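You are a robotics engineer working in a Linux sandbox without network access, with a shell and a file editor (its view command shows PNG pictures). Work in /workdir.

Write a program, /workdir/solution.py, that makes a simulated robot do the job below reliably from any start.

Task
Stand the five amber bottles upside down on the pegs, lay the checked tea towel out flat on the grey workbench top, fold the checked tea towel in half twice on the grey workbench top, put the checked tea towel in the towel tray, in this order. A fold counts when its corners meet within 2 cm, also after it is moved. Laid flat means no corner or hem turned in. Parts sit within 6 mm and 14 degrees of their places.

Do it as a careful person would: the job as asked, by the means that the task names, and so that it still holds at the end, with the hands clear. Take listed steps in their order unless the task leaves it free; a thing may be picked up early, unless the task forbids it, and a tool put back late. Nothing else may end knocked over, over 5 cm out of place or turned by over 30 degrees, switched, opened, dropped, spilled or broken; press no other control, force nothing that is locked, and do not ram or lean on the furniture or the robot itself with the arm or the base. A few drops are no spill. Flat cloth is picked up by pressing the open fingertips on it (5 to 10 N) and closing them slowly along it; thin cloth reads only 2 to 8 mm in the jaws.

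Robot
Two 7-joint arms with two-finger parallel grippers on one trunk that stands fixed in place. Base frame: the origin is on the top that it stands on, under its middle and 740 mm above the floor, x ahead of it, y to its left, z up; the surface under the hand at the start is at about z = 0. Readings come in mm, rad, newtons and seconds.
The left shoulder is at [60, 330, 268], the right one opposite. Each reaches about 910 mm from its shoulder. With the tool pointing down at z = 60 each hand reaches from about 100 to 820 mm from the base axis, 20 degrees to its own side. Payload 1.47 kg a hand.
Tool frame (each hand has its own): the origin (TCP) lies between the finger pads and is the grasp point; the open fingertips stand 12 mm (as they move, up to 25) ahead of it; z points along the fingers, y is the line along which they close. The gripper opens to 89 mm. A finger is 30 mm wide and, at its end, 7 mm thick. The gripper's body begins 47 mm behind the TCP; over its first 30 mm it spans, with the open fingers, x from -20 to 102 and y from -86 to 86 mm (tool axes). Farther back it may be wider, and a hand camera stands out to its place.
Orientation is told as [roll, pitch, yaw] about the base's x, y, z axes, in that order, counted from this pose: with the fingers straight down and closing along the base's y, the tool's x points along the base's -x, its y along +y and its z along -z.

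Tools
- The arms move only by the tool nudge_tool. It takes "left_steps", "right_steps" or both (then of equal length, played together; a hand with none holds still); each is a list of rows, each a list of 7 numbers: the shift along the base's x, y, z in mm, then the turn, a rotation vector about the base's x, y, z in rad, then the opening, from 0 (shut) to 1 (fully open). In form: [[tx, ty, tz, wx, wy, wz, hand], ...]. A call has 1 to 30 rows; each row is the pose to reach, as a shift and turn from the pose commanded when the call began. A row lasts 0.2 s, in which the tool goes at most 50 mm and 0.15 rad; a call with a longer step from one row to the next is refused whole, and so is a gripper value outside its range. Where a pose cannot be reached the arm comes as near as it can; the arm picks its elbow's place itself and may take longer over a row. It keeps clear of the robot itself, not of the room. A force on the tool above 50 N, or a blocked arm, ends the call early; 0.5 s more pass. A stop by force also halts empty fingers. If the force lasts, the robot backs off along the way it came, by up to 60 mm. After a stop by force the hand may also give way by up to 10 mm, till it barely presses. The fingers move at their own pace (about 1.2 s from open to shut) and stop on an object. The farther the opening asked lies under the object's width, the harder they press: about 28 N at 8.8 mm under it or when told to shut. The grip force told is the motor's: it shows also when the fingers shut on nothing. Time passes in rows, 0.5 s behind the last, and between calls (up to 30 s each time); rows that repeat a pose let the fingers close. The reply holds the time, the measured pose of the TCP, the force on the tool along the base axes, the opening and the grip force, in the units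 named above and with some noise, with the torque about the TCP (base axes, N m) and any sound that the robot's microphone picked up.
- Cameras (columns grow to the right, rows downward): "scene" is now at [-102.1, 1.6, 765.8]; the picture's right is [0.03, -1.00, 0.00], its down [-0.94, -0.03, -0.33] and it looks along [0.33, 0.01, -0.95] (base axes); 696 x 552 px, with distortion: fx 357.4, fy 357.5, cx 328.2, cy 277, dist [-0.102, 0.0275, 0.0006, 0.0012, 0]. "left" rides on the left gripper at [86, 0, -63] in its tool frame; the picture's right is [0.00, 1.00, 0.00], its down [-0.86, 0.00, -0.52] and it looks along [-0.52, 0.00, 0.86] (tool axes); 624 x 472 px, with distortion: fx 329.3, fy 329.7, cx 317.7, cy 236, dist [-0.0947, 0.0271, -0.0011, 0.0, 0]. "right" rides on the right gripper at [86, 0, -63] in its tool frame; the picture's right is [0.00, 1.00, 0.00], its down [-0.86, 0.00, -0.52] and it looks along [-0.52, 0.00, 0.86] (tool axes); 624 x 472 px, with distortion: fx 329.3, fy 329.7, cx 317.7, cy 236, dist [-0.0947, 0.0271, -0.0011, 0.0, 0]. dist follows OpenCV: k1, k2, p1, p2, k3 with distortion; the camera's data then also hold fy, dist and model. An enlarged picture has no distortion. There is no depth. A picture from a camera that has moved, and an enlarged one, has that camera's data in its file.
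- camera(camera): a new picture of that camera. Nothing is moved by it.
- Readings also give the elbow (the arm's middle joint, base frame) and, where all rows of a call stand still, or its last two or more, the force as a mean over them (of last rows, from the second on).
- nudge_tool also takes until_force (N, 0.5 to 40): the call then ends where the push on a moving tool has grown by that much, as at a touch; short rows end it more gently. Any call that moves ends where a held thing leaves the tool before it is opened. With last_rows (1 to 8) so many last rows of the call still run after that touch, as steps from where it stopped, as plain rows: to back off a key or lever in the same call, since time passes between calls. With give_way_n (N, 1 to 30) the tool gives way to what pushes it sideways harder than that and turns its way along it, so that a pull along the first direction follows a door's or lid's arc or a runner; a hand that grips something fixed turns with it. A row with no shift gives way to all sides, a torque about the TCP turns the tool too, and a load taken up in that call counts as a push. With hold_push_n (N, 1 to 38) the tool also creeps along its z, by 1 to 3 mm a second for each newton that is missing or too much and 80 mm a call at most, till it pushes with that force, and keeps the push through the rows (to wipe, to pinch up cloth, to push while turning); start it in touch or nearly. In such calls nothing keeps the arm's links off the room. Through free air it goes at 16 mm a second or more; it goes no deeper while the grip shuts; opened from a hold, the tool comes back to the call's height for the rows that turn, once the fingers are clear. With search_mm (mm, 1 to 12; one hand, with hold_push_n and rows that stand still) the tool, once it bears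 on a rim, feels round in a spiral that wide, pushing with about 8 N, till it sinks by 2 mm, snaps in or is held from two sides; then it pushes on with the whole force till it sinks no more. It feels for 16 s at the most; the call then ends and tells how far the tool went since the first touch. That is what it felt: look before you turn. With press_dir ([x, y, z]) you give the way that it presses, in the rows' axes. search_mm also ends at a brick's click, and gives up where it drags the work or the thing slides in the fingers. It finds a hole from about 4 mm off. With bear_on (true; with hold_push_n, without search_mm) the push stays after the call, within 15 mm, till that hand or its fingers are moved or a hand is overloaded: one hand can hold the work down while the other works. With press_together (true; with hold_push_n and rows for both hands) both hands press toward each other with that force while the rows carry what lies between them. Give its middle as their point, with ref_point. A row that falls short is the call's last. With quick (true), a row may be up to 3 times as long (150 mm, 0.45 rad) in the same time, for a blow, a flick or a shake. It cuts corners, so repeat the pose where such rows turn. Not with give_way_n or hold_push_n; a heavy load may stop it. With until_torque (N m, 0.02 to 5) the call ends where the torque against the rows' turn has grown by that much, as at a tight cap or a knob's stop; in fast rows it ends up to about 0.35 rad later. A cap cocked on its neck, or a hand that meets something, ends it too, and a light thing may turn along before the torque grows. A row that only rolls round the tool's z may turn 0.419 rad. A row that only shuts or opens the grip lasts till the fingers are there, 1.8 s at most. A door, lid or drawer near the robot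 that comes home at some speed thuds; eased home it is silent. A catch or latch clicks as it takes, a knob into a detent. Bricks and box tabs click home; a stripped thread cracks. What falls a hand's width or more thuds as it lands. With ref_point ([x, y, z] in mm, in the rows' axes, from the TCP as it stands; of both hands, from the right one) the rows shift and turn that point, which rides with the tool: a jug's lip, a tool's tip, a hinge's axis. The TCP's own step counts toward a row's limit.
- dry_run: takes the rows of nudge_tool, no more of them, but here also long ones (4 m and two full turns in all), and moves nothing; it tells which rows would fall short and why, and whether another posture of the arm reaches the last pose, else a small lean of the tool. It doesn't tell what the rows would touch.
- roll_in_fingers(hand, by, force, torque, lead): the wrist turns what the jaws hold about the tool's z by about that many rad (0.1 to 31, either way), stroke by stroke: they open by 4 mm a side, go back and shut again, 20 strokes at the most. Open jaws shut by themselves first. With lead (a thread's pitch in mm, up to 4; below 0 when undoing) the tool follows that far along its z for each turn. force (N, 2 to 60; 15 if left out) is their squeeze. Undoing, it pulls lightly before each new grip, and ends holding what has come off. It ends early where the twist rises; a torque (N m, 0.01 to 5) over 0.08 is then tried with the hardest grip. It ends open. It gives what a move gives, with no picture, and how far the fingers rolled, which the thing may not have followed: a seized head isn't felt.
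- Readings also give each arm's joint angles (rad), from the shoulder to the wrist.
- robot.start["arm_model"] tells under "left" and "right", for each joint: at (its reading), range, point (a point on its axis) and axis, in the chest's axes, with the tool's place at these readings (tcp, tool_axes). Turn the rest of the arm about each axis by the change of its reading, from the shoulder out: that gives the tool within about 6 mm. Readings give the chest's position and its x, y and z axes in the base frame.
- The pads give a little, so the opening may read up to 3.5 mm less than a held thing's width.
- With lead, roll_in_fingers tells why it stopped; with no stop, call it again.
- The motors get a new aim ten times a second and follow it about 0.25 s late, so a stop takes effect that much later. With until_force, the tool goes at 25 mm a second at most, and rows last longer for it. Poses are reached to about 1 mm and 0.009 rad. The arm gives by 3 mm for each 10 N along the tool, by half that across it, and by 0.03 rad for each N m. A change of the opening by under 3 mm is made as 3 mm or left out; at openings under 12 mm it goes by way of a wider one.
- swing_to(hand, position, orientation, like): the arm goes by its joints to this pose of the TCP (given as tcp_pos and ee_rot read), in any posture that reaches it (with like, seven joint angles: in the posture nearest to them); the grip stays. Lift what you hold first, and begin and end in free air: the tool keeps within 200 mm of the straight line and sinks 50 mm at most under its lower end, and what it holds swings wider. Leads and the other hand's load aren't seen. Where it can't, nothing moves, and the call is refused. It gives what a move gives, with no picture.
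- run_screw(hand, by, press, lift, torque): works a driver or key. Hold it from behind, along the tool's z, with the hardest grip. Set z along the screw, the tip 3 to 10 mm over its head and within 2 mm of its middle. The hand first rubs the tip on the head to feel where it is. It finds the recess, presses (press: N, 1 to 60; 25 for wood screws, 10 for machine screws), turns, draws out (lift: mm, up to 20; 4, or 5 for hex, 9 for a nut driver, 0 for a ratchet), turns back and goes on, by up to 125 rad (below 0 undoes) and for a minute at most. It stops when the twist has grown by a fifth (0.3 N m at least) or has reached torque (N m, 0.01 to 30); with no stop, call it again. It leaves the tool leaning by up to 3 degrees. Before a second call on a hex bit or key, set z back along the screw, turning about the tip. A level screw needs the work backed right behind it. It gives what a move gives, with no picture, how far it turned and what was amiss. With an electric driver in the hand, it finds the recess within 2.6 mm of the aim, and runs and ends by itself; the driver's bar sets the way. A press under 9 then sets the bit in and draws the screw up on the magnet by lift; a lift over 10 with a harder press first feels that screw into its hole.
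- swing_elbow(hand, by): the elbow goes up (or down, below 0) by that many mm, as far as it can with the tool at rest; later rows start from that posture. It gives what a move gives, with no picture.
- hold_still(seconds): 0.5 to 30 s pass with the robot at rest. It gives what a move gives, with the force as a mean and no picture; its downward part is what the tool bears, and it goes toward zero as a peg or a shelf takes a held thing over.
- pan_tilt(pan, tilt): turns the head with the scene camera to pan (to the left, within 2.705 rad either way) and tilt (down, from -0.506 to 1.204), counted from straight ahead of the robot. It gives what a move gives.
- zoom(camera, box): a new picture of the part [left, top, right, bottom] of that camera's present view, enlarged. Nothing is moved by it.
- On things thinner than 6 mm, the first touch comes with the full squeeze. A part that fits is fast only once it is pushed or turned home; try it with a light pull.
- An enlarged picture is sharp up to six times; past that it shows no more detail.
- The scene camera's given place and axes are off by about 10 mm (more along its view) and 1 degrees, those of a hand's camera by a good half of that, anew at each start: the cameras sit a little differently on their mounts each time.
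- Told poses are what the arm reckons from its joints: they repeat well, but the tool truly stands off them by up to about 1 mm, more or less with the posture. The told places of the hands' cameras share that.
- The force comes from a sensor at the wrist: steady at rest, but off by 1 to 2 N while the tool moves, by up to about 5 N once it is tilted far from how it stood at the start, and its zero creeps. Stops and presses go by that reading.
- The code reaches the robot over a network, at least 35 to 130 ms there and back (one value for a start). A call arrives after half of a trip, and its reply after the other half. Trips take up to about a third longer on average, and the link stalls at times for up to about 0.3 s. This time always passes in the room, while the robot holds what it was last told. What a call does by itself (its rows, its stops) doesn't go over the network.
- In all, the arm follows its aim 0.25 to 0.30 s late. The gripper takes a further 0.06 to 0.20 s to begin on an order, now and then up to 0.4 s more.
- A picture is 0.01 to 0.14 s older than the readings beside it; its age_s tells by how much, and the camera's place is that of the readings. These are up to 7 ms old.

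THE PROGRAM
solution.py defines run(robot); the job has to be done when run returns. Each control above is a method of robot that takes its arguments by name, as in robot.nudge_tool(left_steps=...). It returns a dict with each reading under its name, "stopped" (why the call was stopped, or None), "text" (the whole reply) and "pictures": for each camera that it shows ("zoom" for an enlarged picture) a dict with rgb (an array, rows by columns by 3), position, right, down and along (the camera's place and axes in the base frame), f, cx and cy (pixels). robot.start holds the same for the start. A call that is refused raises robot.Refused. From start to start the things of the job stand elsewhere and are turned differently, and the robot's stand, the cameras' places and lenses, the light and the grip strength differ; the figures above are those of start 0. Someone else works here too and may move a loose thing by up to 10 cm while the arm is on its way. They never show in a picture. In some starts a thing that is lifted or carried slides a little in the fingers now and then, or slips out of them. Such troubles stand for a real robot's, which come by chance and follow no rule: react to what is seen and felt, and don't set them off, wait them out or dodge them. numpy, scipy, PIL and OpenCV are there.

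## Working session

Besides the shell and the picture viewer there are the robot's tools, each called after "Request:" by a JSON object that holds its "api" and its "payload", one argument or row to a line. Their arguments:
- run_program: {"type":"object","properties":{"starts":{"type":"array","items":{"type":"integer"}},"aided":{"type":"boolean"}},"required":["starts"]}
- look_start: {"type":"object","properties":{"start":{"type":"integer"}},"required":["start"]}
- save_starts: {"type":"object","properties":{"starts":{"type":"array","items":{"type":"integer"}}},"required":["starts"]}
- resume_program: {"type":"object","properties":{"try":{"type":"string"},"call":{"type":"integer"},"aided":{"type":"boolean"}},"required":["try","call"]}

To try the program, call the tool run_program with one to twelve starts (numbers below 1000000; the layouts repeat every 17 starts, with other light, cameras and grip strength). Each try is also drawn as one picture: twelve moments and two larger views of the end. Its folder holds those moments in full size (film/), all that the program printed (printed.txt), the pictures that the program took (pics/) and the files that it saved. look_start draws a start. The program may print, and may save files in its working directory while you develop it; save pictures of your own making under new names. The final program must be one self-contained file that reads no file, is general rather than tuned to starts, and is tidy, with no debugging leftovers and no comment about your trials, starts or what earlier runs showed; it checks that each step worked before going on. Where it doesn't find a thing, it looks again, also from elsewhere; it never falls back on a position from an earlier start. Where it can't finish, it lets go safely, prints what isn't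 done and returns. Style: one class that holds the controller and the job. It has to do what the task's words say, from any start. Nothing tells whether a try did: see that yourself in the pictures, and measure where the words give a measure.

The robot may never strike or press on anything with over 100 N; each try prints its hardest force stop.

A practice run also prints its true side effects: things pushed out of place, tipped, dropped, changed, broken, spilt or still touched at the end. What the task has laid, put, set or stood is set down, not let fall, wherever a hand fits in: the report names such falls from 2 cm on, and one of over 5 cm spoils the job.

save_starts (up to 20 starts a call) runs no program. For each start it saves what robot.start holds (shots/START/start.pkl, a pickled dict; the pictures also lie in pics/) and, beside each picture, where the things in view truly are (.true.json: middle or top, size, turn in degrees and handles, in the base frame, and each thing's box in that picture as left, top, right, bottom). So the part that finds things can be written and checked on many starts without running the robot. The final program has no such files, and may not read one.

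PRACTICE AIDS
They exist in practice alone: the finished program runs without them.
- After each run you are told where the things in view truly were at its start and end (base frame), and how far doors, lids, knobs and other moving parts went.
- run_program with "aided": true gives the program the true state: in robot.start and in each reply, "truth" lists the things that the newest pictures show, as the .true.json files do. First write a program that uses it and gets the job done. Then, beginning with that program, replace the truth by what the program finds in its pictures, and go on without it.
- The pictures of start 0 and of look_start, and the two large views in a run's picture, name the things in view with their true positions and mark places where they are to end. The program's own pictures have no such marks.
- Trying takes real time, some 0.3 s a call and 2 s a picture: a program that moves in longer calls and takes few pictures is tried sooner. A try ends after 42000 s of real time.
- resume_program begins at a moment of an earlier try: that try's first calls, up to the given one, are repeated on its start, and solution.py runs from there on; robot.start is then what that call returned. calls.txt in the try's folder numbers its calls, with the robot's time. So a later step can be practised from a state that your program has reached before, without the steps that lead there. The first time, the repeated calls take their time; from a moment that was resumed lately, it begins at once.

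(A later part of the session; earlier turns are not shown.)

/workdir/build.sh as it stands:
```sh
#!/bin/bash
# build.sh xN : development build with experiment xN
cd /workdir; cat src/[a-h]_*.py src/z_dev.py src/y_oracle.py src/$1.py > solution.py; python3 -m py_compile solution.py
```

```bash
cd /workdir && cat src/f_cloth.py
```

```text
    # ------------------------------------------------------------ handling cloth

    def park(self):
        """Both hands out of the head's view of the bench."""
        for hand in sorted(HANDS, key=lambda hand: -SIDE[hand] * (self.place(hand)[1] - self.lane)):
            self.swing(hand, self.over(hand, [470, self.lane + SIDE[hand] * 280, 320], self.pair_yaw()))

    def pair_yaw(self):
        """The yaw at which both hands close along x, side by side, with neither wrist at its stop."""
        return -PI / 2 if self.lane > 0 else PI / 2

    def abreast(self, middle, span, yaw, angle=0.0, tuck=0.0, splay=0.0):
        """Poses for both hands on either side of a place, on a line along y turned by angle."""
        across = np.r_[toward(angle + PI / 2), 0] * span / 2
        return {hand: self.over(hand, middle + SIDE[hand] * across, yaw + angle + SIDE[hand] * splay, tuck=tuck) for hand in HANDS}

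    def together(self, poses, step=25, rest=0):
        self.go(step, rest, **{hand: [pose[hand] for pose in poses] for hand in HANDS})

    def holds(self, *hands):
        return all(1.0 < self.gap(hand) < 20 for hand in hands)

    def pinch(self, push=7, strokes=3, **grasps):
        """Presses the open fingertips on the cloth at (place, yaw, opening) and closes them along it."""
        self.go(rest=1, **{hand: [self.over(hand, [*place, 140], yaw, width)] for hand, (place, yaw, width) in grasps.items()})
        for hand in grasps:  # DEV
            self.tag = "hover"; self.look(hand)  # DEV
        self.go(rest=1, **{hand: [(np.r_[place, finger_lead(width) + 4], tool_axes(yaw), None)] for hand, (place, yaw, width) in grasps.items()})
        shares = np.r_[1, 1, 1, np.linspace(1, 0, strokes + 1), 0]
        self.rows(dict(hold_push_n=push), **{hand: [[0] * 6 + [share * grasp[2]] for share in shares] for hand, grasp in grasps.items()})
        return self.holds(*grasps)

    def pinch_corner(self, hand, find, widths=(54, 70, 70)):
        """Pinches the corner (tip, inward direction) that find() gives; looks and tries again where it slips."""
        for width in widths:
            corner = find()
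            if not corner:
                return False
            tip, inward = corner
            place = tip + np.interp(width, [54, 70], [25, 38]) * toward(inward)
            yaw = min((inward + PI / 2, inward - PI / 2), key=lambda yaw: abs(wrap(yaw - SIDE[hand] * 1.1)))
            self.swing(hand, self.over(hand, [*place, 220], yaw))
            if self.pinch(**{hand: (place, yaw, width)}):
                return True
            self.let_go([hand], 60)
            self.swing(hand, self.over(hand, [440, self.lane + SIDE[hand] * 330, 300], SIDE[hand] * 0.8))
        return False

    def let_go(self, hands, width):
        self.rows(**{hand: [[0, 0, up, 0, 0, 0, width] for up in (0, 10, 35, 75)] for hand in hands})

    def stretch(self, most):
        """Draws the hands apart till the cloth between them is taut; returns their distance."""
        across = self.place("left") - self.place("right")
        shifts = 6 * np.arange(1, np.clip((most - norm(across)) / 12 + 1, 2, 30))
        self.rows(dict(until_force=3), **{hand: [[*(SIDE[hand] * shift * unit(across)), 0, 0, 0, 0] for shift in shifts] for hand in HANDS})
        return norm(self.place("left") - self.place("right"))

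    def slide(self, places, shifts, push=3):
        """Presses the fingertips on the cloth at these places and moves it by the shifts."""
        for hand in HANDS:
            self.swing(hand, self.hem_poses({hand: np.r_[places[hand] + [0, SIDE[hand] * 70], 200] for hand in HANDS}, 0, 16)[hand])
        self.together([self.hem_poses({hand: np.r_[places[hand], z] for hand in HANDS}, 0, 16) for z in (90, 9)], 35, 1)
        count = int(max(norm(shift) for shift in shifts.values()) / 8) + 2
        shares = np.r_[np.zeros(7), np.linspace(0, 1, min(count, 21))[1:], 1]
        self.rows(dict(hold_push_n=push, press_dir=[0, 0, -1]),
                  **{hand: [[*(share * shifts[hand]), 0, 0, 0, 0, 16] for share in shares] for hand in HANDS})
        self.together([{hand: self.raised(hand, 90) for hand in HANDS}], 30)

    def hem_poses(self, places, tilts, width, angle=0.0, under=0):
        """Both hands closing along x with their fingertips at these places, tilted back toward the robot.

        With under = 1 the places are those of the outer fingers' tips."""
        poses = {}
        for hand, tilt in zip(HANDS, np.broadcast_to(tilts, 2)):
            frame = turn(UP * angle) @ turn([0, tilt, 0])
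            axes = frame @ turn([-SIDE[hand] * self.splay[hand], 0, 0]) @ tool_axes(self.hem_yaw)
            back = finger_lead(width) * axes[:, 2] - 15 * np.sin(self.splay[hand]) * frame[:, 2] + under * width / 2 * frame[:, 0]
            poses[hand] = (places[hand] - back, axes, width)
        return poses

    def hem_way(self, way, width=0, under=0):
        """Poses along a way of (x, z, tilt), each hand at its own y."""
        return [self.hem_poses({hand: np.array([x, self.sides[hand], z]) for hand in HANDS}, tilt, width, 0.0, under) for x, z, tilt in way]

    def take_hem(self):
        """Scoops up the edge of the cloth that overhangs the bench and grips it by its faces."""
        edge = self.edge
        self.together(self.hem_way([(edge + 30, 120, 0.3), (edge + 46, 30, 0.6)], 80, 1), 35, 1)
        self.peek("above")  # DEV
        scoop = self.hem_way([(edge + x, z, 0.6) for x, z in ((46, -26), (14, -25), (10, -9), (6, 5))], 80, 1)
        self.together(scoop, 15, 1)
        self.peek("scooped")  # DEV
        self.together([self.hem_way([(edge + 6, 5, 0.6)], width, 1)[0] for width in (64, 48, 36, 24, 12, 0, 0)], 15, 1)
        if not self.holds(*HANDS):
            return False
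        self.together(self.hem_way([(edge, 30, 0.5)]), 15)
        before = {hand: self.place(hand)[1] for hand in HANDS}
        self.rows(dict(until_force=2), **{hand: [[0, SIDE[hand] * shift, 0, 0, 0, 0, 0] for shift in (2, 4, 6)] for hand in HANDS})
        self.sides = {hand: self.sides[hand] + self.place(hand)[1] - before[hand] - SIDE[hand] for hand in HANDS}
        self.log("stretched", [self.place(hand)[1] - before[hand] for hand in HANDS])  # DEV
        self.peek("gripped")  # DEV
        return True

    def drop_hem(self, away=None):
        """Opens the jaws a little and draws the fingers off the cloth, by default along themselves."""
        ways = {hand: -45 * self.pose(hand)[1][:, 2] if away is None else np.array(away) for hand in HANDS}
        self.rows(**{hand: [[*(share * way + up * UP), 0, 0, 0, 22] for share, up in ((0, 0), (0, 0), (0, 0), (0.3, 0), (0.6, 0), (1, 0), (1, 35), (1, 70))]
                     for hand, way in ways.items()})

    def push_out(self, hem, overhang):
        """Slides the cloth till its far edge, now at these x beside each hand, overhangs the bench."""
        self.slide({hand: np.array([min(hem[hand], self.edge + 10) - 55, self.sides[hand]]) for hand in HANDS},
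                   {hand: np.array([self.edge + overhang - hem[hand], 0]) for hand in HANDS}, self.push)

    # ------------------------------------------------------------ spreading the towel

    def take_diagonal(self):
        """Lifts the towel by one corner, trails it over the bench and takes the corner that it drags last."""
        lane = self.lane
        if not self.pinch_corner("right", self.first_corner, (70, 70, 70)):
            return False
        self.go(right=[self.raised("right", 180)])
        for _ in range(3):
            self.go(rest=5, right=[self.over("right", [235, lane + 110, 560], -0.9)])
            self.go(35, right=[self.over("right", place, -0.9) for place in ([280, lane + 80, 505], [575, lane - 150, 280])])
            if not self.holds("right"):
                return False
            if self.pinch_corner("left", self.trailing_corner):
                return True
        return False

    def take_short_side(self):
        """Lays the towel down, held by its diagonal, and changes the left hand to the corner next to the right one."""
        lane = self.lane
        self.together([dict(left=self.raised("left", 100), right=self.raised("right", 50)), self.abreast([420, lane, 400], 400, 0, splay=0.4)], 40)
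        span = self.stretch(560) - 22
        self.log("diagonal", span)  # DEV
        for _ in range(3):
            self.together([self.abreast([x, lane + 105, z], span, 0, splay=0.4) for x, z in ((400, 350), (215, 275), (330, 215), (475, 95))], 35)
            if self.flap_corner() or not self.holds(*HANDS):
                break
        self.rows(left=[[0, 0, up, 0, 0, 0, 54] for up in (0, 0, 0, 0, 45, 90, 135, 180)])
        return self.holds("right") and self.pinch_corner("left", self.flap_corner)

    def spread(self):
        """Hangs the towel from the corners of a short side and draws it in over the bench's far edge."""
        if not (self.take_diagonal() and self.take_short_side()):
            return False
        lane = self.lane
        self.together([{hand: self.raised(hand, 140) for hand in HANDS}, self.abreast([540, lane, 440], 196, 0, splay=0.45)], 35)
        span = self.stretch(300) - 8
        self.log("short", span)  # DEV
        way = ((570, 330, 0), (400, 160, 0.2), (300, 110, 0.3), (200, 80, 0.2), (145, 50, 0.1))
        self.together([self.abreast([x, lane, z], span, 0, tuck=tuck, splay=0.45) for x, z, tuck in way], 30)
        self.let_go(HANDS, 60)
        self.together([self.abreast([330, lane, 220], 300, 0, splay=0.6)], 45)
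        return True

    def spread_again(self):
        """Takes the towel by the faces of its far hem and draws it in once more."""
        if not self.take_hem():
            return False
        self.together(self.hem_way([(470, 200, 0.1)]), 35)
        shift = self.lane - np.mean(list(self.sides.values()))
        self.sides = {hand: y + shift for hand, y in self.sides.items()}
        self.together(self.hem_way([(460, 400, -0.25), (545, 440, -0.45)]), 35, 2)
        self.shot("hang", True)  # DEV
        self.together(self.hem_way([(570, 330, -0.35), (400, 160, 0.1), (300, 100, 0.3), (200, 60, 0.55), (118, 32, 0.7)]), 30, 1)
        self.shot("drawn")  # DEV
        self.drop_hem([-15, 0, 40])
        self.together([self.abreast([330, self.lane, 220], 300, self.hem_yaw)], 45)
        return True

    # ------------------------------------------------------------ folding and stowing it

    def fold_across(self, middle, angle, length, width):
        """Lifts the spread towel by the middles of its long sides, turns it a quarter and lays it down doubled."""
        lane, span = self.lane, width - 44
        far = "right" if lane > 0 else "left"
        quarter, way = -SIDE[far] * PI / 2, SIDE[far]
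        yaw, hang = PI - quarter, length / 2 + 37
        for hand in HANDS:
            self.swing(hand, self.over(hand, [400, lane + SIDE[hand] * 200, 260], yaw))
        across = toward(angle + PI / 2) * span / 2
        if not self.pinch(**{hand: (middle + SIDE[hand] * across, angle + yaw, 46) for hand in HANDS}):
            return False

        def turned(share, y, z):
            return {hand: self.abreast([self.edge - 6 - width / 2, lane + way * y, z], span, yaw, share * quarter, share * (0.12 if hand == far else 0.05))[hand]
                    for hand in HANDS}
        self.together([self.abreast([*middle, 150], span, yaw), turned(0, 0, hang)], 30)
        self.together([turned(share, -115 * share ** 2, hang) for share in (0.25, 0.5, 0.75, 1)], 40, 2)
        self.together([turned(1, y, z) for y, z in ((-113, hang - 24), (-75, hang - 50), (20, 120), (105, 36))])
        self.let_go(HANDS, 56)
        self.go(**{far: [self.over(far, [500, lane + SIDE[far] * 150, 270], PI)],
                   OTHER[far]: [self.over(OTHER[far], [330, lane - SIDE[far] * 120, 250], PI)]})
        return True

    def fold_along(self):
        """Takes the doubled towel by its far side and turns that over onto the near side."""
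        if not self.take_hem():
            return False
        self.together(self.hem_way([(self.edge + 10, 100, 0.3), (self.edge + 30, 140, 0.1)]), 20, 1)
        x, shift = self.fold_goal()
        self.sides = {hand: y + shift for hand, y in self.sides.items()}
        self.together(self.hem_way([(x + 120, 138, -0.05), (x + 55, 88, -0.15)]), 20, 1)
        self.peek("flip")  # DEV
        x, shift = self.fold_goal()
        self.sides = {hand: y + shift for hand, y in self.sides.items()}
        self.together(self.hem_way([(x + 12, 32, -0.25), (x, 16, -0.25)]), 15, 1)
        self.peek("over")  # DEV
        self.drop_hem()
        return True

    def stow(self, middle):
        """Takes the folded towel by its spine, its middle at this y, and lays it down in the tray."""
        if not self.take_hem():
            return False
        self.together(self.hem_way([(self.edge - 20, 90, 0.4), (self.edge - 65, 185, 0.2)]), 25)
        centre, angle = self.tray[:2], self.tray[2]

        def over_tray(along, z):
            places = {hand: np.r_[centre + along * toward(angle) + (self.sides[hand] - middle) * toward(angle + PI / 2), z] for hand in HANDS}
            return self.hem_poses(places, (np.interp(places["left"][0], [210, 300, 380], [0.65, 0.4, 0.3]), 0.15), 0, angle)
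        self.together([over_tray(-75, 185)], 30, 3)
        self.shot("hang3", True)  # DEV
        self.together([over_tray(*step) for step in ((-75, 140), (-40, 108), (60, 35), (90, 20))], 18, 1)
        self.peek("down")  # DEV
        self.drop_hem()
        self.go(right=[self.over("right", [430, centre[1] - 220, 250], -PI / 2)], left=[self.over("left", [420, centre[1] + 180, 250], -PI / 2)])
        return True
```

```bash
cd /workdir && cat src/d_bottles.py
```

```text
    # ------------------------------------------------------------ finding the rack and the bottles

    def free_pegs(self):
        return [peg for peg in range(5) if peg not in self.filled]

    def standing(self):
        return [bottle_on_peg(self.rack, peg) for peg in self.filled]

    def hidden(self, eye, points):
        """Which of the points lie behind a standing bottle."""
        sight = eye + np.linspace(0.3, 1, 40)[:, None, None] * (points - eye)
        gaps = [segment_distance(sight, foot + 10 * axis, foot + 60 * axis).min(0) for foot, axis in self.standing()]
        return np.min(gaps + [np.full(len(points), np.inf)], 0) < BOTTLE_RADIUS + 3

    def peg_errors(self, view, rack, pegs, outline=True):
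        """How far (mm) the pegs' outlines or middle lines lie off the green in a view, as a function of the rack's
        pose and the camera's error; only the points count that the given pose puts in sight."""
        distance = signed_distance(peg_mask(view["rgb"]))
        depths = 0.0 if outline else np.repeat([0.5, 2, 3, 3, 3, 3], len(pegs))

        def points(rack):
            tips, frame = rack_frame(rack)
            if outline:
                return np.vstack([peg_outline(view["place"], tips[peg], frame[:, 2]) for peg in pegs])
            return np.vstack([tips[pegs] - s * frame[:, 2] for s in (1, 4, 20, 36, 52, PEG_LENGTH)])
        seen = in_picture(view, project(view, points(rack)), 6) & ~self.hidden(view["place"], points(rack))
        scale = (points(rack) - view["place"]) @ view["axes"][:, 2] / view["focus"][0]
        return lambda rack, error=np.zeros(6): (sample(distance, project(corrected(view, error), points(rack))) * scale + depths)[seen]

    def fit_rack(self, views, start):
        rack = start
        for outline, widths in ((False, (8, 3)), (True, (1.5, 0.6))):
            errors = [self.peg_errors(view, rack, self.free_pegs(), outline) for view in views]
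            rack = robust_fit(lambda r: np.concatenate([e(r) for e in errors] + [(r - start) / [30, 30, 10, 0.05, 0.1, 0.1]]),
                              rack, RACK_STEPS, widths)
        return rack

    def shift_rack(self, view, peg):
        """The rack's pose as a close view of this peg and the free ones beside it shows it, or None."""
        rack, pegs = self.rack, [other for other in self.free_pegs() if abs(other - peg) <= 1]
        doubt = np.array([4.0, 4.0, 0.8])
        for outline, widths in ((False, (3,)), (True, (1.0, 0.4))):
            errors = self.peg_errors(view, rack, pegs, outline)
            rack = np.r_[robust_fit(lambda tip: np.r_[errors(np.r_[tip, rack[3:]]), (tip - self.rack[:3]) @ view["axes"] / doubt],
                                    rack[:3], [0.5] * 3, widths), rack[3:]]
        self.log("close", rack - self.rack, self.peg_match(view, rack, [peg]))  # DEV
        return rack if self.peg_match(view, rack, [peg]) > 0.55 and norm(rack - self.rack) < 7 else None

    def peg_match(self, view, rack, pegs):
        """The share of these pegs' outline that the view confirms."""
        errors = self.peg_errors(view, rack, pegs)(rack)
        return np.sum(np.abs(errors) < 1.6) / max(6, len(errors))

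    def search_rack(self, views, centre):
        """The rack pose near a place that best explains the free pegs and the bottles on the others."""
        yaws = np.arange(0, PI, 0.06) if self.rack is None else self.rack[3] + np.arange(-0.7, 0.71, 0.05)
        height = 90.0 if self.rack is None else self.rack[2]
        grid = np.stack(np.meshgrid(*[c + np.arange(-96, 97, 6.0) for c in centre[:2]], yaws), -1).reshape(-1, 3)
        cost = np.zeros(len(grid))
        for view in views:
            distances = [signed_distance(mask(view["rgb"])) for mask in (peg_mask, dark_mask)]
            for peg in range(5):
                xy = grid[:, :2] + (peg - 2) * PEG_PITCH * toward(grid[:, 2]).T
                for below in (8, 45):
                    pixels = project(view, np.c_[xy, np.full(len(grid), height - below)])
                    distance = np.clip(sample(distances[peg in self.filled], pixels), 0, 25)
                    cost += np.where(in_picture(view, pixels), distance, 12)
        x, y, yaw = grid[cost.argmin()]
        return np.array([x, y, height, yaw, 0.0, 0.0])

    def seen_pegs(self, view):
        """Rough places of the peg-like green spots in a view."""
        places = []
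        for pixels in blobs(peg_mask(view["rgb"]), 8):
            place = on_plane(view, pixels.mean(0), 65)
            if 25 < len(pixels) * (norm(place - view["place"]) / view["focus"][0]) ** 2 < 700 and 120 < place[0] < 650:
                places.append(place)
        return np.array(places).reshape(-1, 3)

    def survey_rack(self, hand, centre, calibrate=False):
        """Looks at the rack from three sides and finds its pose; returns the views, or None where it isn't there."""
        azimuth = heading(centre[:2] - BASE[hand])
        place = np.r_[centre[:2] + 15 * toward(azimuth), 255]
        self.swing(hand, self.over(hand, place, azimuth + PI - 1.2))
        views = [self.look_from(hand, place, azimuth + PI + twist) for twist in (-1.2, 0, 1.2)]
        if calibrate:
            views = self.calibrate(hand, views)
        pegs = self.free_pegs()
        if not pegs:
            return views
        for search in (False, True)[self.rack is None:]:
            rack = self.fit_rack(views, self.search_rack(views, centre) if search else self.rack)
            match = sorted(self.peg_match(view, rack, pegs) for view in views)
            self.log("rack", search, rack, match)  # DEV
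            if match[1] > 0.55:
                break
        else:
            return None
        if calibrate:
            fingers, errors = self.finger_errors(views), [self.peg_errors(view, rack, pegs) for view in views]
            both = robust_fit(lambda x: np.concatenate([fingers(x[:6])] + [1.3 * e(x[6:], x[:6]) for e in errors]),
                              np.r_[np.zeros(6), rack], CAMERA_STEPS + RACK_STEPS, (0.8,))
            self.camera_error[hand] += both[:6]
            views, rack = [corrected(view, both[:6]) for view in views], both[6:]
            self.log("cal", self.camera_error[hand], rack)  # DEV
        self.rack = rack
        return views

    def find_rack(self, hand):
        """Looks where the rack was, then where the head sees pegs, then over the arm's half of the bench."""
        first = self.rack is None
        views = None if first else self.survey_rack(hand, (self.rack[:3] + rack_frame(self.rack)[0][self.free_pegs() or [2]].mean(0)) / 2)
        for y in (None, 0, 130, -130):
            if not views:
                spots = self.seen_pegs(self.look("scene") if y is None else self.look_from(hand, [400, BASE[hand][1] + y, 330], PI))
                views = len(spots) and self.survey_rack(hand, np.median(spots, 0), first)
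        if not views:
            raise RuntimeError("the pegs were not found")
        self.filled = [peg for peg in self.filled if sum(self.bare(view, peg) for view in views) < 2]
        self.log("filled", self.filled)  # DEV

    def fit_bottle(self, view, pixels):
        """The foot and axis of a lying bottle that fills these pixels, or None."""
        points = on_plane(view, pixels, 27)
        spread = points - points.mean(0)
        axis = np.linalg.svd(spread, full_matrices=False)[2][0]
        axis *= np.sign(np.sum((spread @ axis) ** 3))
        if not (75 < np.ptp(spread @ axis) < 135 and np.ptp(spread @ np.cross(UP, axis)) < 62):
            return None
        mask = np.zeros(view["rgb"].shape[:2], bool)
        mask[tuple(pixels.astype(int).T[::-1])] = True
        distance = signed_distance(mask)
        level = BOTTLE_RADIUS + BOARD_HEIGHT * (wood_mask(view["rgb"])[(distance > 3) & (distance < 14)].mean() > 0.25)

        def errors(x):
            outline = bottle_outline(view["place"], np.r_[x[:2], level], np.r_[toward(x[2]), 0])
            return np.r_[sample(distance, project(view, outline)) - x[3], x[3]]
        x = robust_fit(errors, np.r_[(points.mean(0) - 39 * axis)[:2], heading(axis), 0], [1, 1, 0.01, 0.3])
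        self.log("bottle", x, level, np.percentile(np.abs(errors(x)), 70))  # DEV
        if np.percentile(np.abs(errors(x)), 70) > 2.0 or abs(x[3]) > 3:
            return None
        return np.r_[x[:2], level], np.r_[toward(x[2]), 0]

    def seen_bottles(self, view):
        mask = morph(bottle_mask(view["rgb"]), cv2.MORPH_OPEN, 2)
        fits = [self.fit_bottle(view, pixels) for pixels in blobs(mask, 700) if in_picture(view, pixels, 2).all()
                and all(norm(np.cross(foot + 35 * axis - view["place"], rays(view, pixels.mean(0)))) > 28 for foot, axis in self.standing())]
        return [fit for fit in fits if fit]

    def note_bottles(self, seen):
        self.bottles = [old for old in self.bottles
                        if all(norm(old[0] + 46 * old[1] - foot - 46 * axis) > 30 for foot, axis in seen)] + seen

    def find_bottles(self, hand):
        """Looks over the places where the head sees amber, then round the rack, till all lying bottles are known."""
        scene = self.look("scene")
        amber = np.argwhere(morph(bottle_mask(scene["rgb"]), cv2.MORPH_OPEN, 3))[:, ::-1]
        spots = on_plane(scene, amber, 27) if len(amber) else np.zeros((0, 3))
        near = norm(spots - self.rack[:3]) < 340
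        for foot, _ in self.standing():
            near &= norm(np.cross(foot - 30 * UP - scene["place"], unit(spots - scene["place"]))) > 50
        centre = np.median(spots[near], 0)[:2] if near.sum() > 40 else self.rack[:2] + [160, 0]
        self.bottles = []
        for shift in ((0, 0), (60, -90), (60, 90), (-90, 120), (-90, -120), (130, 0)):
            self.note_bottles(self.seen_bottles(self.look_from(hand, [*(centre + shift), 250], PI)))
            if len(self.bottles) >= len(self.free_pegs()):
                return
        if not self.bottles:
            raise RuntimeError("no lying bottle was found")

    # ------------------------------------------------------------ standing the bottles on the pegs

    def plan_bottle(self, hand, bottle, peg, others):
        """The room, grasp tilt and way of approach that leave most room for this bottle and peg."""
        tips, frame = rack_frame(self.rack)
        stood = [(foot, axis) for foot, axis in others if axis[2] < -0.5]
        choices = []
        for tilt in np.radians([14, 18, 22, 26, 31, 36]):
            place, axes = grasp_pose(*bottle, tilt)
            room = min(clearance(place, axes, ASTRIDE, self.rack, stood) + 5, 16,
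                       *[self.reach_margin(hand, place + up * UP, axes) + 12 for up in (0, 75)])
            held = (axes.T @ (bottle[0] - place), axes.T @ bottle[1])
            inward = heading(BASE[hand] - tips[peg, :2])
            for swerve in np.radians(np.arange(-90, 91, 12)):
                pose = peg_pose(held, tips[peg], frame[:, 2], inward + swerve)
                least = min(room, clearance(*pose, ASTRIDE, self.rack, others))
                choices.append((least - 3 * abs(swerve) - 6 * abs(tilt - 0.5), least, tilt, inward + swerve, pose))
        for _, least, tilt, approach, pose in sorted(choices, key=lambda choice: -choice[0])[:40]:
            if self.reach_margin(hand, *pose) > -10:
                return least, tilt, approach
        return -99.0, 0.4, PI

    def plan_order(self, hand):
        """Pairs of bottle and peg, each taken from the end of its row that leaves most room."""
        row = sorted(self.bottles, key=lambda bottle: bottle[0][1])
        orders = []
        for bottles in (row, row[::-1]):
            for pegs in (self.free_pegs(), self.free_pegs()[::-1]):
                stood, rooms = self.standing(), []
                for i, (bottle, peg) in enumerate(zip(bottles, pegs)):
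                    rooms.append(self.plan_bottle(hand, bottle, peg, bottles[i + 1:] + stood)[0])
                    stood.append(bottle_on_peg(self.rack, peg))
                orders.append((min(rooms) + 0.3 * np.mean(rooms), list(zip(bottles, pegs))))
                self.log("order", pegs, np.round(rooms))  # DEV
        return max(orders, key=lambda order: order[0])[1]

    def straddle(self, hand, bottle, others, place, axes):
        """Lowers the fingers astride a lying bottle; their thin ends first ease it away from a close neighbour."""
        across = np.cross(UP, bottle[1])
        beside = [(foot - bottle[0]) @ across for foot, _ in others if norm(foot - bottle[0]) < 75]
        shift = np.clip(sum(-np.sign(b) * max(0.0, 54 - abs(b)) for b in beside), -6, 6)
        above, goal = place + np.clip(shift, -1.8, 1.8) * across, place + shift * across
        self.go(**{hand: [(above + 45 * UP, axes, ASTRIDE)]})
        for _ in range(2):
            if self.attempt(5, options=dict(until_force=7), **{hand: [(p, axes, None) for p in (above + 8 * UP, goal + 8 * UP, goal)]}):
                return True
            self.go(**{hand: [self.raised(hand, 1)]})
            if self.place(hand)[2] < goal[2] + 5:
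                return True
            above, goal = place, place + 0.5 * shift * across
            self.go(rest=2, **{hand: [(above + 14 * UP, axes, ASTRIDE - 3.5)]})
        return False

    def pick_bottle(self, hand, bottle, peg):
        """Returns how the bottle lies in the hand and the way to its peg, or None where it wasn't picked up."""
        def nearest(bottles):
            return min(bottles, key=lambda other: norm(other[0] - bottle[0]))

        def others():
            return [other for other in self.bottles if other is not bottle] + self.standing()

        bottle = nearest(self.bottles)
        place, axes = grasp_pose(*bottle, self.plan_bottle(hand, bottle, peg, others())[1])
        self.swing(hand, self.over(hand, [*place[:2], 240], heading(bottle[1]) + PI))
        self.go(rest=1, **{hand: [(place + 75 * UP, axes, 50)]})
        seen = self.seen_bottles(self.look(hand))
        if not seen or norm(nearest(seen)[0] - bottle[0]) > 25:
            return None
        self.note_bottles(seen)
        bottle = nearest(seen)
        room, tilt, approach = self.plan_bottle(hand, bottle, peg, others())
        self.log("plan", peg, room, np.degrees([tilt, approach]))  # DEV
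        if room < -4:
            return None
        if not self.straddle(hand, bottle, others(), *grasp_pose(*bottle, tilt)):
            return None
        self.grip(hand, 0)
        if not 30 < self.gap(hand) < 40:
            self.grip(hand, ASTRIDE)
            return None
        place, axes = self.pose(hand)
        foot = axes.T @ (bottle[0] - place) * [1, 0, 1]
        self.bottles = [other for other in self.bottles if other is not bottle]
        return (foot, unit(axes.T @ bottle[1] * [1, 0, 1])), approach

    def fit_held(self, view, held):
        """How the bottle lies in the hand; it may have slid or turned since it was grasped."""
        distance = signed_distance(bottle_mask(view["rgb"]))

        def lie(x):
            """Moved along and across its axis in the jaws, turned about their middle, and a little askew."""
            axis = turn([0, x[2], 0]) @ held[1]
            foot = held[0] + 18 * (held[1] - axis) + x[0] * held[1] + x[1] * np.cross([0, 1, 0], held[1])
            return foot * [1, 0, 1] + [0, x[3], 0], unit(axis * [1, 0, 1] + [0, x[4] * axis[0], 0])

        def errors(x):
            foot, axis = lie(x)
            points = bottle_outline(view["place"], view["tcp"] + view["mount"] @ foot, view["mount"] @ axis, True)
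            return sample(distance, project(view, points)) - 0.35

        guesses = [(a, b, c, 0.3, 0) for a in range(-9, 19, 3) for b in range(-8, 9, 4) for c in np.arange(-0.4, 0.41, 0.05)]
        guess = min(guesses, key=lambda x: np.minimum(np.abs(errors(x)), 12).mean() + 0.05 * norm(np.array(x[:3]) * [1, 1, 60]))
        x = robust_fit(lambda x: np.r_[errors(x), x / [4, 2.5, 0.03, 0.6, 0.015]], guess, [1, 1, 0.01, 1, 0.01], (3, 1))
        self.log("held", x, np.mean(np.abs(errors(x)) < 2.5))  # DEV
        if np.mean(np.abs(errors(x)) < 2.5) < 0.6:
            return held
        x[1] -= np.clip(0.6 * x[1], -1.5, 1.5)  # the bottle's distance from the camera is the least certain
        return lie(x)

    def over_peg(self, held, peg, approach, height, beyond=0.0):
        """The pose that holds the bottle's mouth so high over the peg's tip, and so far beyond it."""
        tips, frame = rack_frame(self.rack)
        place, axes = peg_pose(held, tips[peg], frame[:, 2], approach)
        return place + (PEG_LENGTH + height) * frame[:, 2] + beyond * np.r_[toward(approach), 0], axes, None

    def thread_bottle(self, hand, grasped, peg, approach):
        """Lowers the held bottle over the peg, feeling for it where the rim touches; tells whether it is seated."""
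        def lower(height, step, force):
            return self.attempt(step, options=dict(until_force=force), **{hand: [self.over_peg(held, peg, approach, height, beyond)]})

        if not self.attempt(rest=1, **{hand: [self.over_peg(grasped, peg, approach, 75)]}):
            return False
        held = self.fit_held(self.look(hand), grasped)
        for beyond in (0, 3.5, -3.5, 7, -7):
            if not self.attempt(5, 1, dict(until_force=6), **{hand: [self.over_peg(held, peg, approach, 10)]}):
                return False
            view = self.look(hand)
            rack = self.shift_rack(view, peg)
            if rack is None or self.gap(hand) < 28:
                return False
            self.rack, held = rack, self.fit_held(view, grasped)
            lower(5, 10, 6)
            if lower(-16, 2.5, 4):
                if lower(7 - PEG_LENGTH, 5, 9):
                    lower(0.5 - PEG_LENGTH, 1.5, 4)
                if norm(self.place(hand) - self.over_peg(held, peg, approach, -PEG_LENGTH)[0]) < 17:
                    return True
            self.go(15, **{hand: [self.over_peg(held, peg, approach, 10, beyond)]})
        return False

    def bare(self, view, peg):
        """Whether the view shows this peg without a bottle on it."""
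        tips, frame = rack_frame(self.rack)
        pixels = project(view, tips[peg] - np.outer(np.arange(3, 45, 5), frame[:, 2]))
        return np.mean(sample(signed_distance(peg_mask(view["rgb"])), pixels) < 4) > 0.5

    def rise(self, hand, width=None):
        """Straight up, and then upright, to a height over the standing bottles."""
        first = self.raised(hand, np.clip(240 - self.place(hand)[2], 0, 75))
        return self.attempt(25, **{hand: [first, self.over(hand, [*first[0][:2], 250], yaw_and_lean(self.pose(hand)[1])[0], width)]})

    def lay_back(self, hand, grasp):
        """Lays the held bottle down again where it was picked up."""
        place, axes = grasp
        self.attempt(30, **{hand: [self.over(hand, [*place[:2], 250], yaw_and_lean(axes)[0]), (place + 45 * UP, axes, None)]})
        self.attempt(4, options=dict(until_force=5), **{hand: [(place, axes, None)]})
        self.grip(hand, ASTRIDE)
        self.rise(hand)

    def stand_bottle(self, hand, bottle, peg):
        """One bottle from where it lies onto its peg; tells whether that worked."""
        picked = self.pick_bottle(hand, bottle, peg)
        grasp = self.pose(hand)
        if not self.rise(hand) or not picked or self.gap(hand) < 28:
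            self.rise(hand)
            return False
        seated = self.thread_bottle(hand, picked[0], peg, picked[1])
        if seated:
            self.grip(hand, ASTRIDE)
            self.filled.append(peg)
        up = rack_frame(self.rack)[1][:, 2]
        self.go(20, **{hand: [(self.place(hand) + np.clip(240 - self.place(hand)[2], 0, 120) * up, None, None)]})
        if not seated and self.gap(hand) > 28:
            self.lay_back(hand, grasp)
        self.grip(hand, OPEN)
        self.find_rack(hand)
        return peg in self.filled

    def stand_bottles(self):
        spots = self.seen_pegs(self.view("scene", self.robot.start["pictures"]["scene"]))
        hand = "left" if len(spots) and np.median(spots[:, 1]) > 0 else "right"
        self.swing(OTHER[hand], self.over(OTHER[hand], [440, BASE[OTHER[hand]][1], 320], PI))
        self.swing(hand, self.over(hand, [480, BASE[hand][1] + 60 * SIDE[hand], 300], PI))
        self.find_rack(hand)
        for _ in range(8):
            self.find_bottles(hand)
            for bottle, peg in self.plan_order(hand):
                if not self.stand_bottle(hand, bottle, peg):
                    break
            if not self.free_pegs():
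                return
            self.grip(hand, OPEN)
        raise RuntimeError("%d bottles are not on their pegs" % len(self.free_pegs()))
```

```bash
cd /workdir && ./build.sh x1 && cat dev/orth.py dev/tag.py dev/off.py dev/lg.sh dev/pn.py dev/mk.py dev/mock.py; ls; ls tries 2>/dev/null | head -30
```

```text
exec(open('/workdir/dev/off.py').read())
from PIL import Image
import subprocess
E21=pickle.load(open('/workdir/dev/head021.pkl','rb'))
def ortho(view,y0,y1,x0=0,x1=620,z=0,s=1.0):
    X,Y=np.meshgrid(np.arange(x1,x0,-s),np.arange(y1,y0,-s),indexing='ij')
    u=project(view,np.stack([X,Y,np.full(X.shape,z)],-1)).astype(np.float32)
    return cv2.remap(view['rgb'],u[...,0],u[...,1],cv2.INTER_LINEAR)
def save(ims,cols,w,out='/tmp/a.png',names=None):
    fs=[]
    for i,im in enumerate(ims):
        f=f'/tmp/{names[i] if names else i}.png'; Image.fromarray(np.clip(im,0,255).astype(np.uint8)).save(f); fs.append(f)
    subprocess.run(['python3','/workdir/dev/mont.py',out,str(cols),str(w),*fs])
"""tag.py run tags(comma) out cols width starts... : montage"""
import sys, glob, pickle, subprocess, numpy as np
from PIL import Image
def shots(run, k):
    d = f'/workdir/runs/{run}_start{k}'; T = pickle.load(open(d + '/tags.pkl', 'rb')); P = sorted(p for p in glob.glob(d + '/pics/*.png') if '/000_' not in p)
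    for t, p in zip(T, P[max(0, len(P) - len(T)):]): t['file'] = p
    return T
def load(t): return dict(t['pic'], rgb=np.array(Image.open(t['file']).convert('RGB')))
if __name__ == '__main__':
    run, tags, out, cols, w = sys.argv[1:6]; fs = []
    for tag in tags.split(','):
        for k in sys.argv[6:]: fs += [t['file'] for t in shots(run, k) if t['tag'] == tag][-1:]
    subprocess.run(['python3', '/workdir/dev/mont.py', out, cols, w, *fs])
def byn(run, k, n): return [t for t in shots(run, k) if t.get('n') == n][0]
import sys,pickle,time; sys.path.insert(0,'/workdir/dev'); from tag import *
from kin import Mock
exec(open('/workdir/solution.py').read())
def mkjob(k): return Job(Mock(k%17,False))
def mk(job,t):
    job.now=t['rep']
    if 'err' in t: job.camera_error[t['cam']]=t['err'].copy()
    return job.view(t['cam'],load(t))
#!/bin/bash
# lg.sh run k : the notes, stops and the moves' ends in short
grep -v "^  File\|^    [~a-z]\|   bottle \[" /workdir/runs/$1_start$2/log.txt | grep "^   \|stopped\|Error" | sed 's/the commanded pose.*far along as//; s/the force on the tool changed by as much as was asked;/FORCE/; s/ q\[.*//' | cut -c1-${3:-150}
"""pn.py run out cols width k:n,n ... : montage by call number"""
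import sys, subprocess; sys.path.insert(0,'/workdir/dev')
from tag import *
run,out,cols,w=sys.argv[1:5]; fs=[]
for a in sys.argv[5:]:
    k,ns=a.split(':'); T=shots(run,k)
    for n in ns.split(','): fs+=[t['file'] for t in T if str(t.get('n'))==n or t['tag']==n]
subprocess.run(['python3','/workdir/dev/mont.py',out,cols,w,*fs])
"""mk.py v|q starts : kinematic dry run of solution.py with an ideal towel"""
import sys, os; sys.path.insert(0, '/workdir/dev'); from kin import *; from lay import things
g = {}; exec(open('/workdir/solution.py').read(), g); os.chdir('/tmp'); J = g['Job']
def shot(self, tag, wide=False, y=None):
    y = self.lane; w = -1 if y > 0 else 1
    return np.array(dict(heap=[[270, -32 - 100 * (y < 0), 1]] * 4, tip=[[0, 0, 0]] * 2 + [[290, y + 70, 1]] * 2, laid=[[490, y - 130, 95]] * 3 + [[295, y + 15, 1]],
        flat=[[92, y - 154, 1], [535, y - 154, 1], [535, y + 154, 1], [92, y + 154, 1]], flat2=[[85, y - 145, 1], [535, y - 154, 1], [535, y + 154, 1], [85, y + 145, 1]],
        fold1=[[522, y - w * 100, 1], [522, y - w * 100, 1], [214, y - w * 100, 1], [214, y - w * 100, 1]], fold2=[[365, y - w * 100, 1]] * 4, lower=[[560, y - w * 100, 160]] * 2 + [[362, y - w * 100, 1]] * 2, rough=[[105, y - 145, 1], [515, y - 154, 1], [545, y + 154, 1], [105, y + 145, 1]]).get(tag, [[0, 0, 0]] * 4), float)
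J.shot = shot
for k in sys.argv[2:]:
    print('==', k); m = Mock(int(k), sys.argv[1] == 'v'); m.truth = m.start['truth'] = things(int(k)); g['LOG'].clear(); g['run'](m); print('calls', m.n, 'time', round(m.t))
import sys, os; sys.path.insert(0, '/workdir/dev'); from kin import *
g = {}; exec(open(sys.argv[1]).read(), g); os.chdir('/tmp')
for k in sys.argv[3:]: g['run'](Mock(int(k), sys.argv[2] == 'v'))
__pycache__
build.sh
dev
pics
runs
shots
solution.py
src
start0
```

Request:
{"api": "run_program", "payload": {
  "starts": [4],
  "aided": true
}}

```text
start 4: the program ran to its end; ended at 105 s after 73 calls; force stops 0; side effects: none; picture: runs/022_start4/film.png
truly, at the start (base frame, mm): draining rack middle [242.0, -185.0, 52.0], turned -79.0 degrees; amber bottle middle [372.0, -376.0, 27.0], turned 81.0 degrees; amber bottle middle [381.0, -322.0, 27.0], turned 81.0 degrees; amber bottle middle [389.0, -270.0, 27.0], turned 81.0 degrees; amber bottle middle [398.0, -219.0, 27.0], turned 81.0 degrees; amber bottle middle [405.0, -171.0, 27.0], turned 81.0 degrees; checked tea towel middle [261.0, 110.0, 19.0], its own corners [[270.0, -32.0, 1.0], [325.0, 89.0, 2.0], [211.0, 198.0, 1.0], [188.0, 65.0, 2.0]], 27% lying open; grey workbench top top [123.0, 28.0, 0.0], turned 90.0 degrees; towel tray top [313.0, 382.0, 4.0], turned 101.0 degrees; towel tray middle [313.0, 382.0, 13.0], turned 101.0 degrees; rinsing board middle [316.0, -260.0, 8.0], turned 81.0 degrees
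truly, at the end (base frame, mm): draining rack middle [242.0, -185.0, 52.0], turned -79.0 degrees; amber bottle middle [223.0, -81.0, 85.0], turned 148.0 degrees; amber bottle middle [379.0, -322.0, 27.0], turned 80.0 degrees; amber bottle middle [389.0, -270.0, 27.0], turned 81.0 degrees; amber bottle middle [398.0, -219.0, 27.0], turned 81.0 degrees; amber bottle middle [405.0, -171.0, 27.0], turned 81.0 degrees; checked tea towel middle [262.0, 110.0, 19.0], its own corners [[272.0, -31.0, 1.0], [325.0, 89.0, 2.0], [211.0, 198.0, 1.0], [188.0, 65.0, 1.0]], 27% lying open; grey workbench top top [123.0, 28.0, 0.0], turned 90.0 degrees; towel tray top [313.0, 382.0, 4.0], turned 101.0 degrees; rinsing board middle [316.0, -260.0, 8.0], turned 81.0 degrees; towel tray middle [313.0, 382.0, 13.0], turned 101.0 degrees; painted t-shirt middle [160.0, -556.0, 32.0], its own corners (two of the hem, then the upper outer ends) [[239.0, -552.0, 1.0], [167.0, -560.0, 1.0], [111.0, -458.0, 1.0], [215.0, -633.0, 1.0]], the middle of its top edge [76.0, -534.0, 5.0], 21% lying open
on.py", line 857, in stand_bottle
    picked = self.pick_bottle(hand, bottle, peg)
  File "solution.py", line 760, in pick_bottle
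    self.go(rest=1, **{hand: [(place + 75 * UP, axes, 50)]})
    ~~~~~~~^^^^^^^^^^^^^^^^^^^^^^^^^^^^^^^^^^^^^^^^^^^^^^^^^
  File "solution.py", line 431, in go
    raise RuntimeError("a move ended early: %s" % self.now["stopped"])
RuntimeError: a move ended early: None
```

```bash
cd /workdir && dev/lg.sh 022 4 170; tail -32 runs/022_start4/log.txt | grep "^#" | cut -c1-260; tail -5 runs/022_start4/calls.txt | cut -c1-600
```

```text
   head [-9.91, -6.08, 8.62] [-5.56, 5.82, 1.93] -0.06 [0.22, 0.66]
   rack True [242.04, -184.26, 94.69, 1.77, 0.0, 0.0] [1.0, 1.0, 1.0]
   cal [3.67, 2.07, -2.86, 0.0, 0.0, 0.01] [241.98, -184.23, 93.93, 1.77, 0.0, 0.0]
   filled []
   order [0, 1, 2, 3, 4] [4.0, 3.0, 7.0, 14.0, 16.0]
   order [4, 3, 2, 1, 0] [6.0, 9.0, 16.0, 14.0, 16.0]
   order [0, 1, 2, 3, 4] [16.0, 16.0, 7.0, 3.0, 6.0]
   order [4, 3, 2, 1, 0] [16.0, 16.0, 16.0, 10.0, 5.0]
   plan 4 5.52 [14.0, -117.12]
   held [-1.06, 1.81, -0.02, -0.4, -0.0] 1.0
   close [-0.2, 0.13, 0.34, 0.0, 0.0, 0.0] 1.0
   held [-0.33, -3.9, 0.01, 1.21, -0.02] 0.96
   rack False [241.82, -183.94, 94.08, 1.77, 0.0, 0.0] [1.0, 1.0, 1.0]
   filled [4]
   plan 3 9.69 [18.0, -173.06]
   order [0, 1, 2, 3] [9.0, 11.0, 13.0, 7.0]
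   order [3, 2, 1, 0] [9.0, 16.0, 14.0, 16.0]
   order [0, 1, 2, 3] [16.0, 16.0, 7.0, 2.0]
   order [3, 2, 1, 0] [16.0, 15.0, 14.0, 9.0]
           ~~~~~~~~~~~~~~~~~^^^^^^^^^^^^^^^^^^^
RuntimeError: a move ended early: None
#69 find_bottles camer t=98.5 r1  
#70 pick_bottle swing t=101.6 r7  r[350.1, -315.7, 239.9][0.005, -0.042, 2.976] F[0.4, 0.4, 0.0] w88.8 q[-0.25, -0.62, 0.24, 2.53, 0.15, 1.26, 0.07]
#71 pick_bottle swing t=102.4 r2  r[350.3, -315.6, 239.9][0.005, -0.042, 2.978] F[0.4, 0.2, 0.0] w88.8 q[-0.25, -0.62, 0.25, 2.53, 0.15, 1.26, 0.07]
#72 pick_bottle nudge t=103.7 r4  r[350.3, -315.8, 200.1][0.003, 0.075, 2.976] F[0.5, -0.1, 0.2] w50.0 q[-0.22, -0.7, 0.26, 2.72, 0.18, 1.03, 0.07]
#73 pick_bottle swing t=104.7 r2  r[350.3, -315.7, 200.1][0.003, 0.075, 2.977] F[-0.2, 0.0, 0.3] w50.0 q[-0.4, -0.74, 0.43, 2.72, 0.31, 1.06, -0.05]
69 98.6 s camera
70 101.6 s swing_to
71 102.4 s swing_to
72 103.7 s nudge_tool
73 104.7 s swing_to
```

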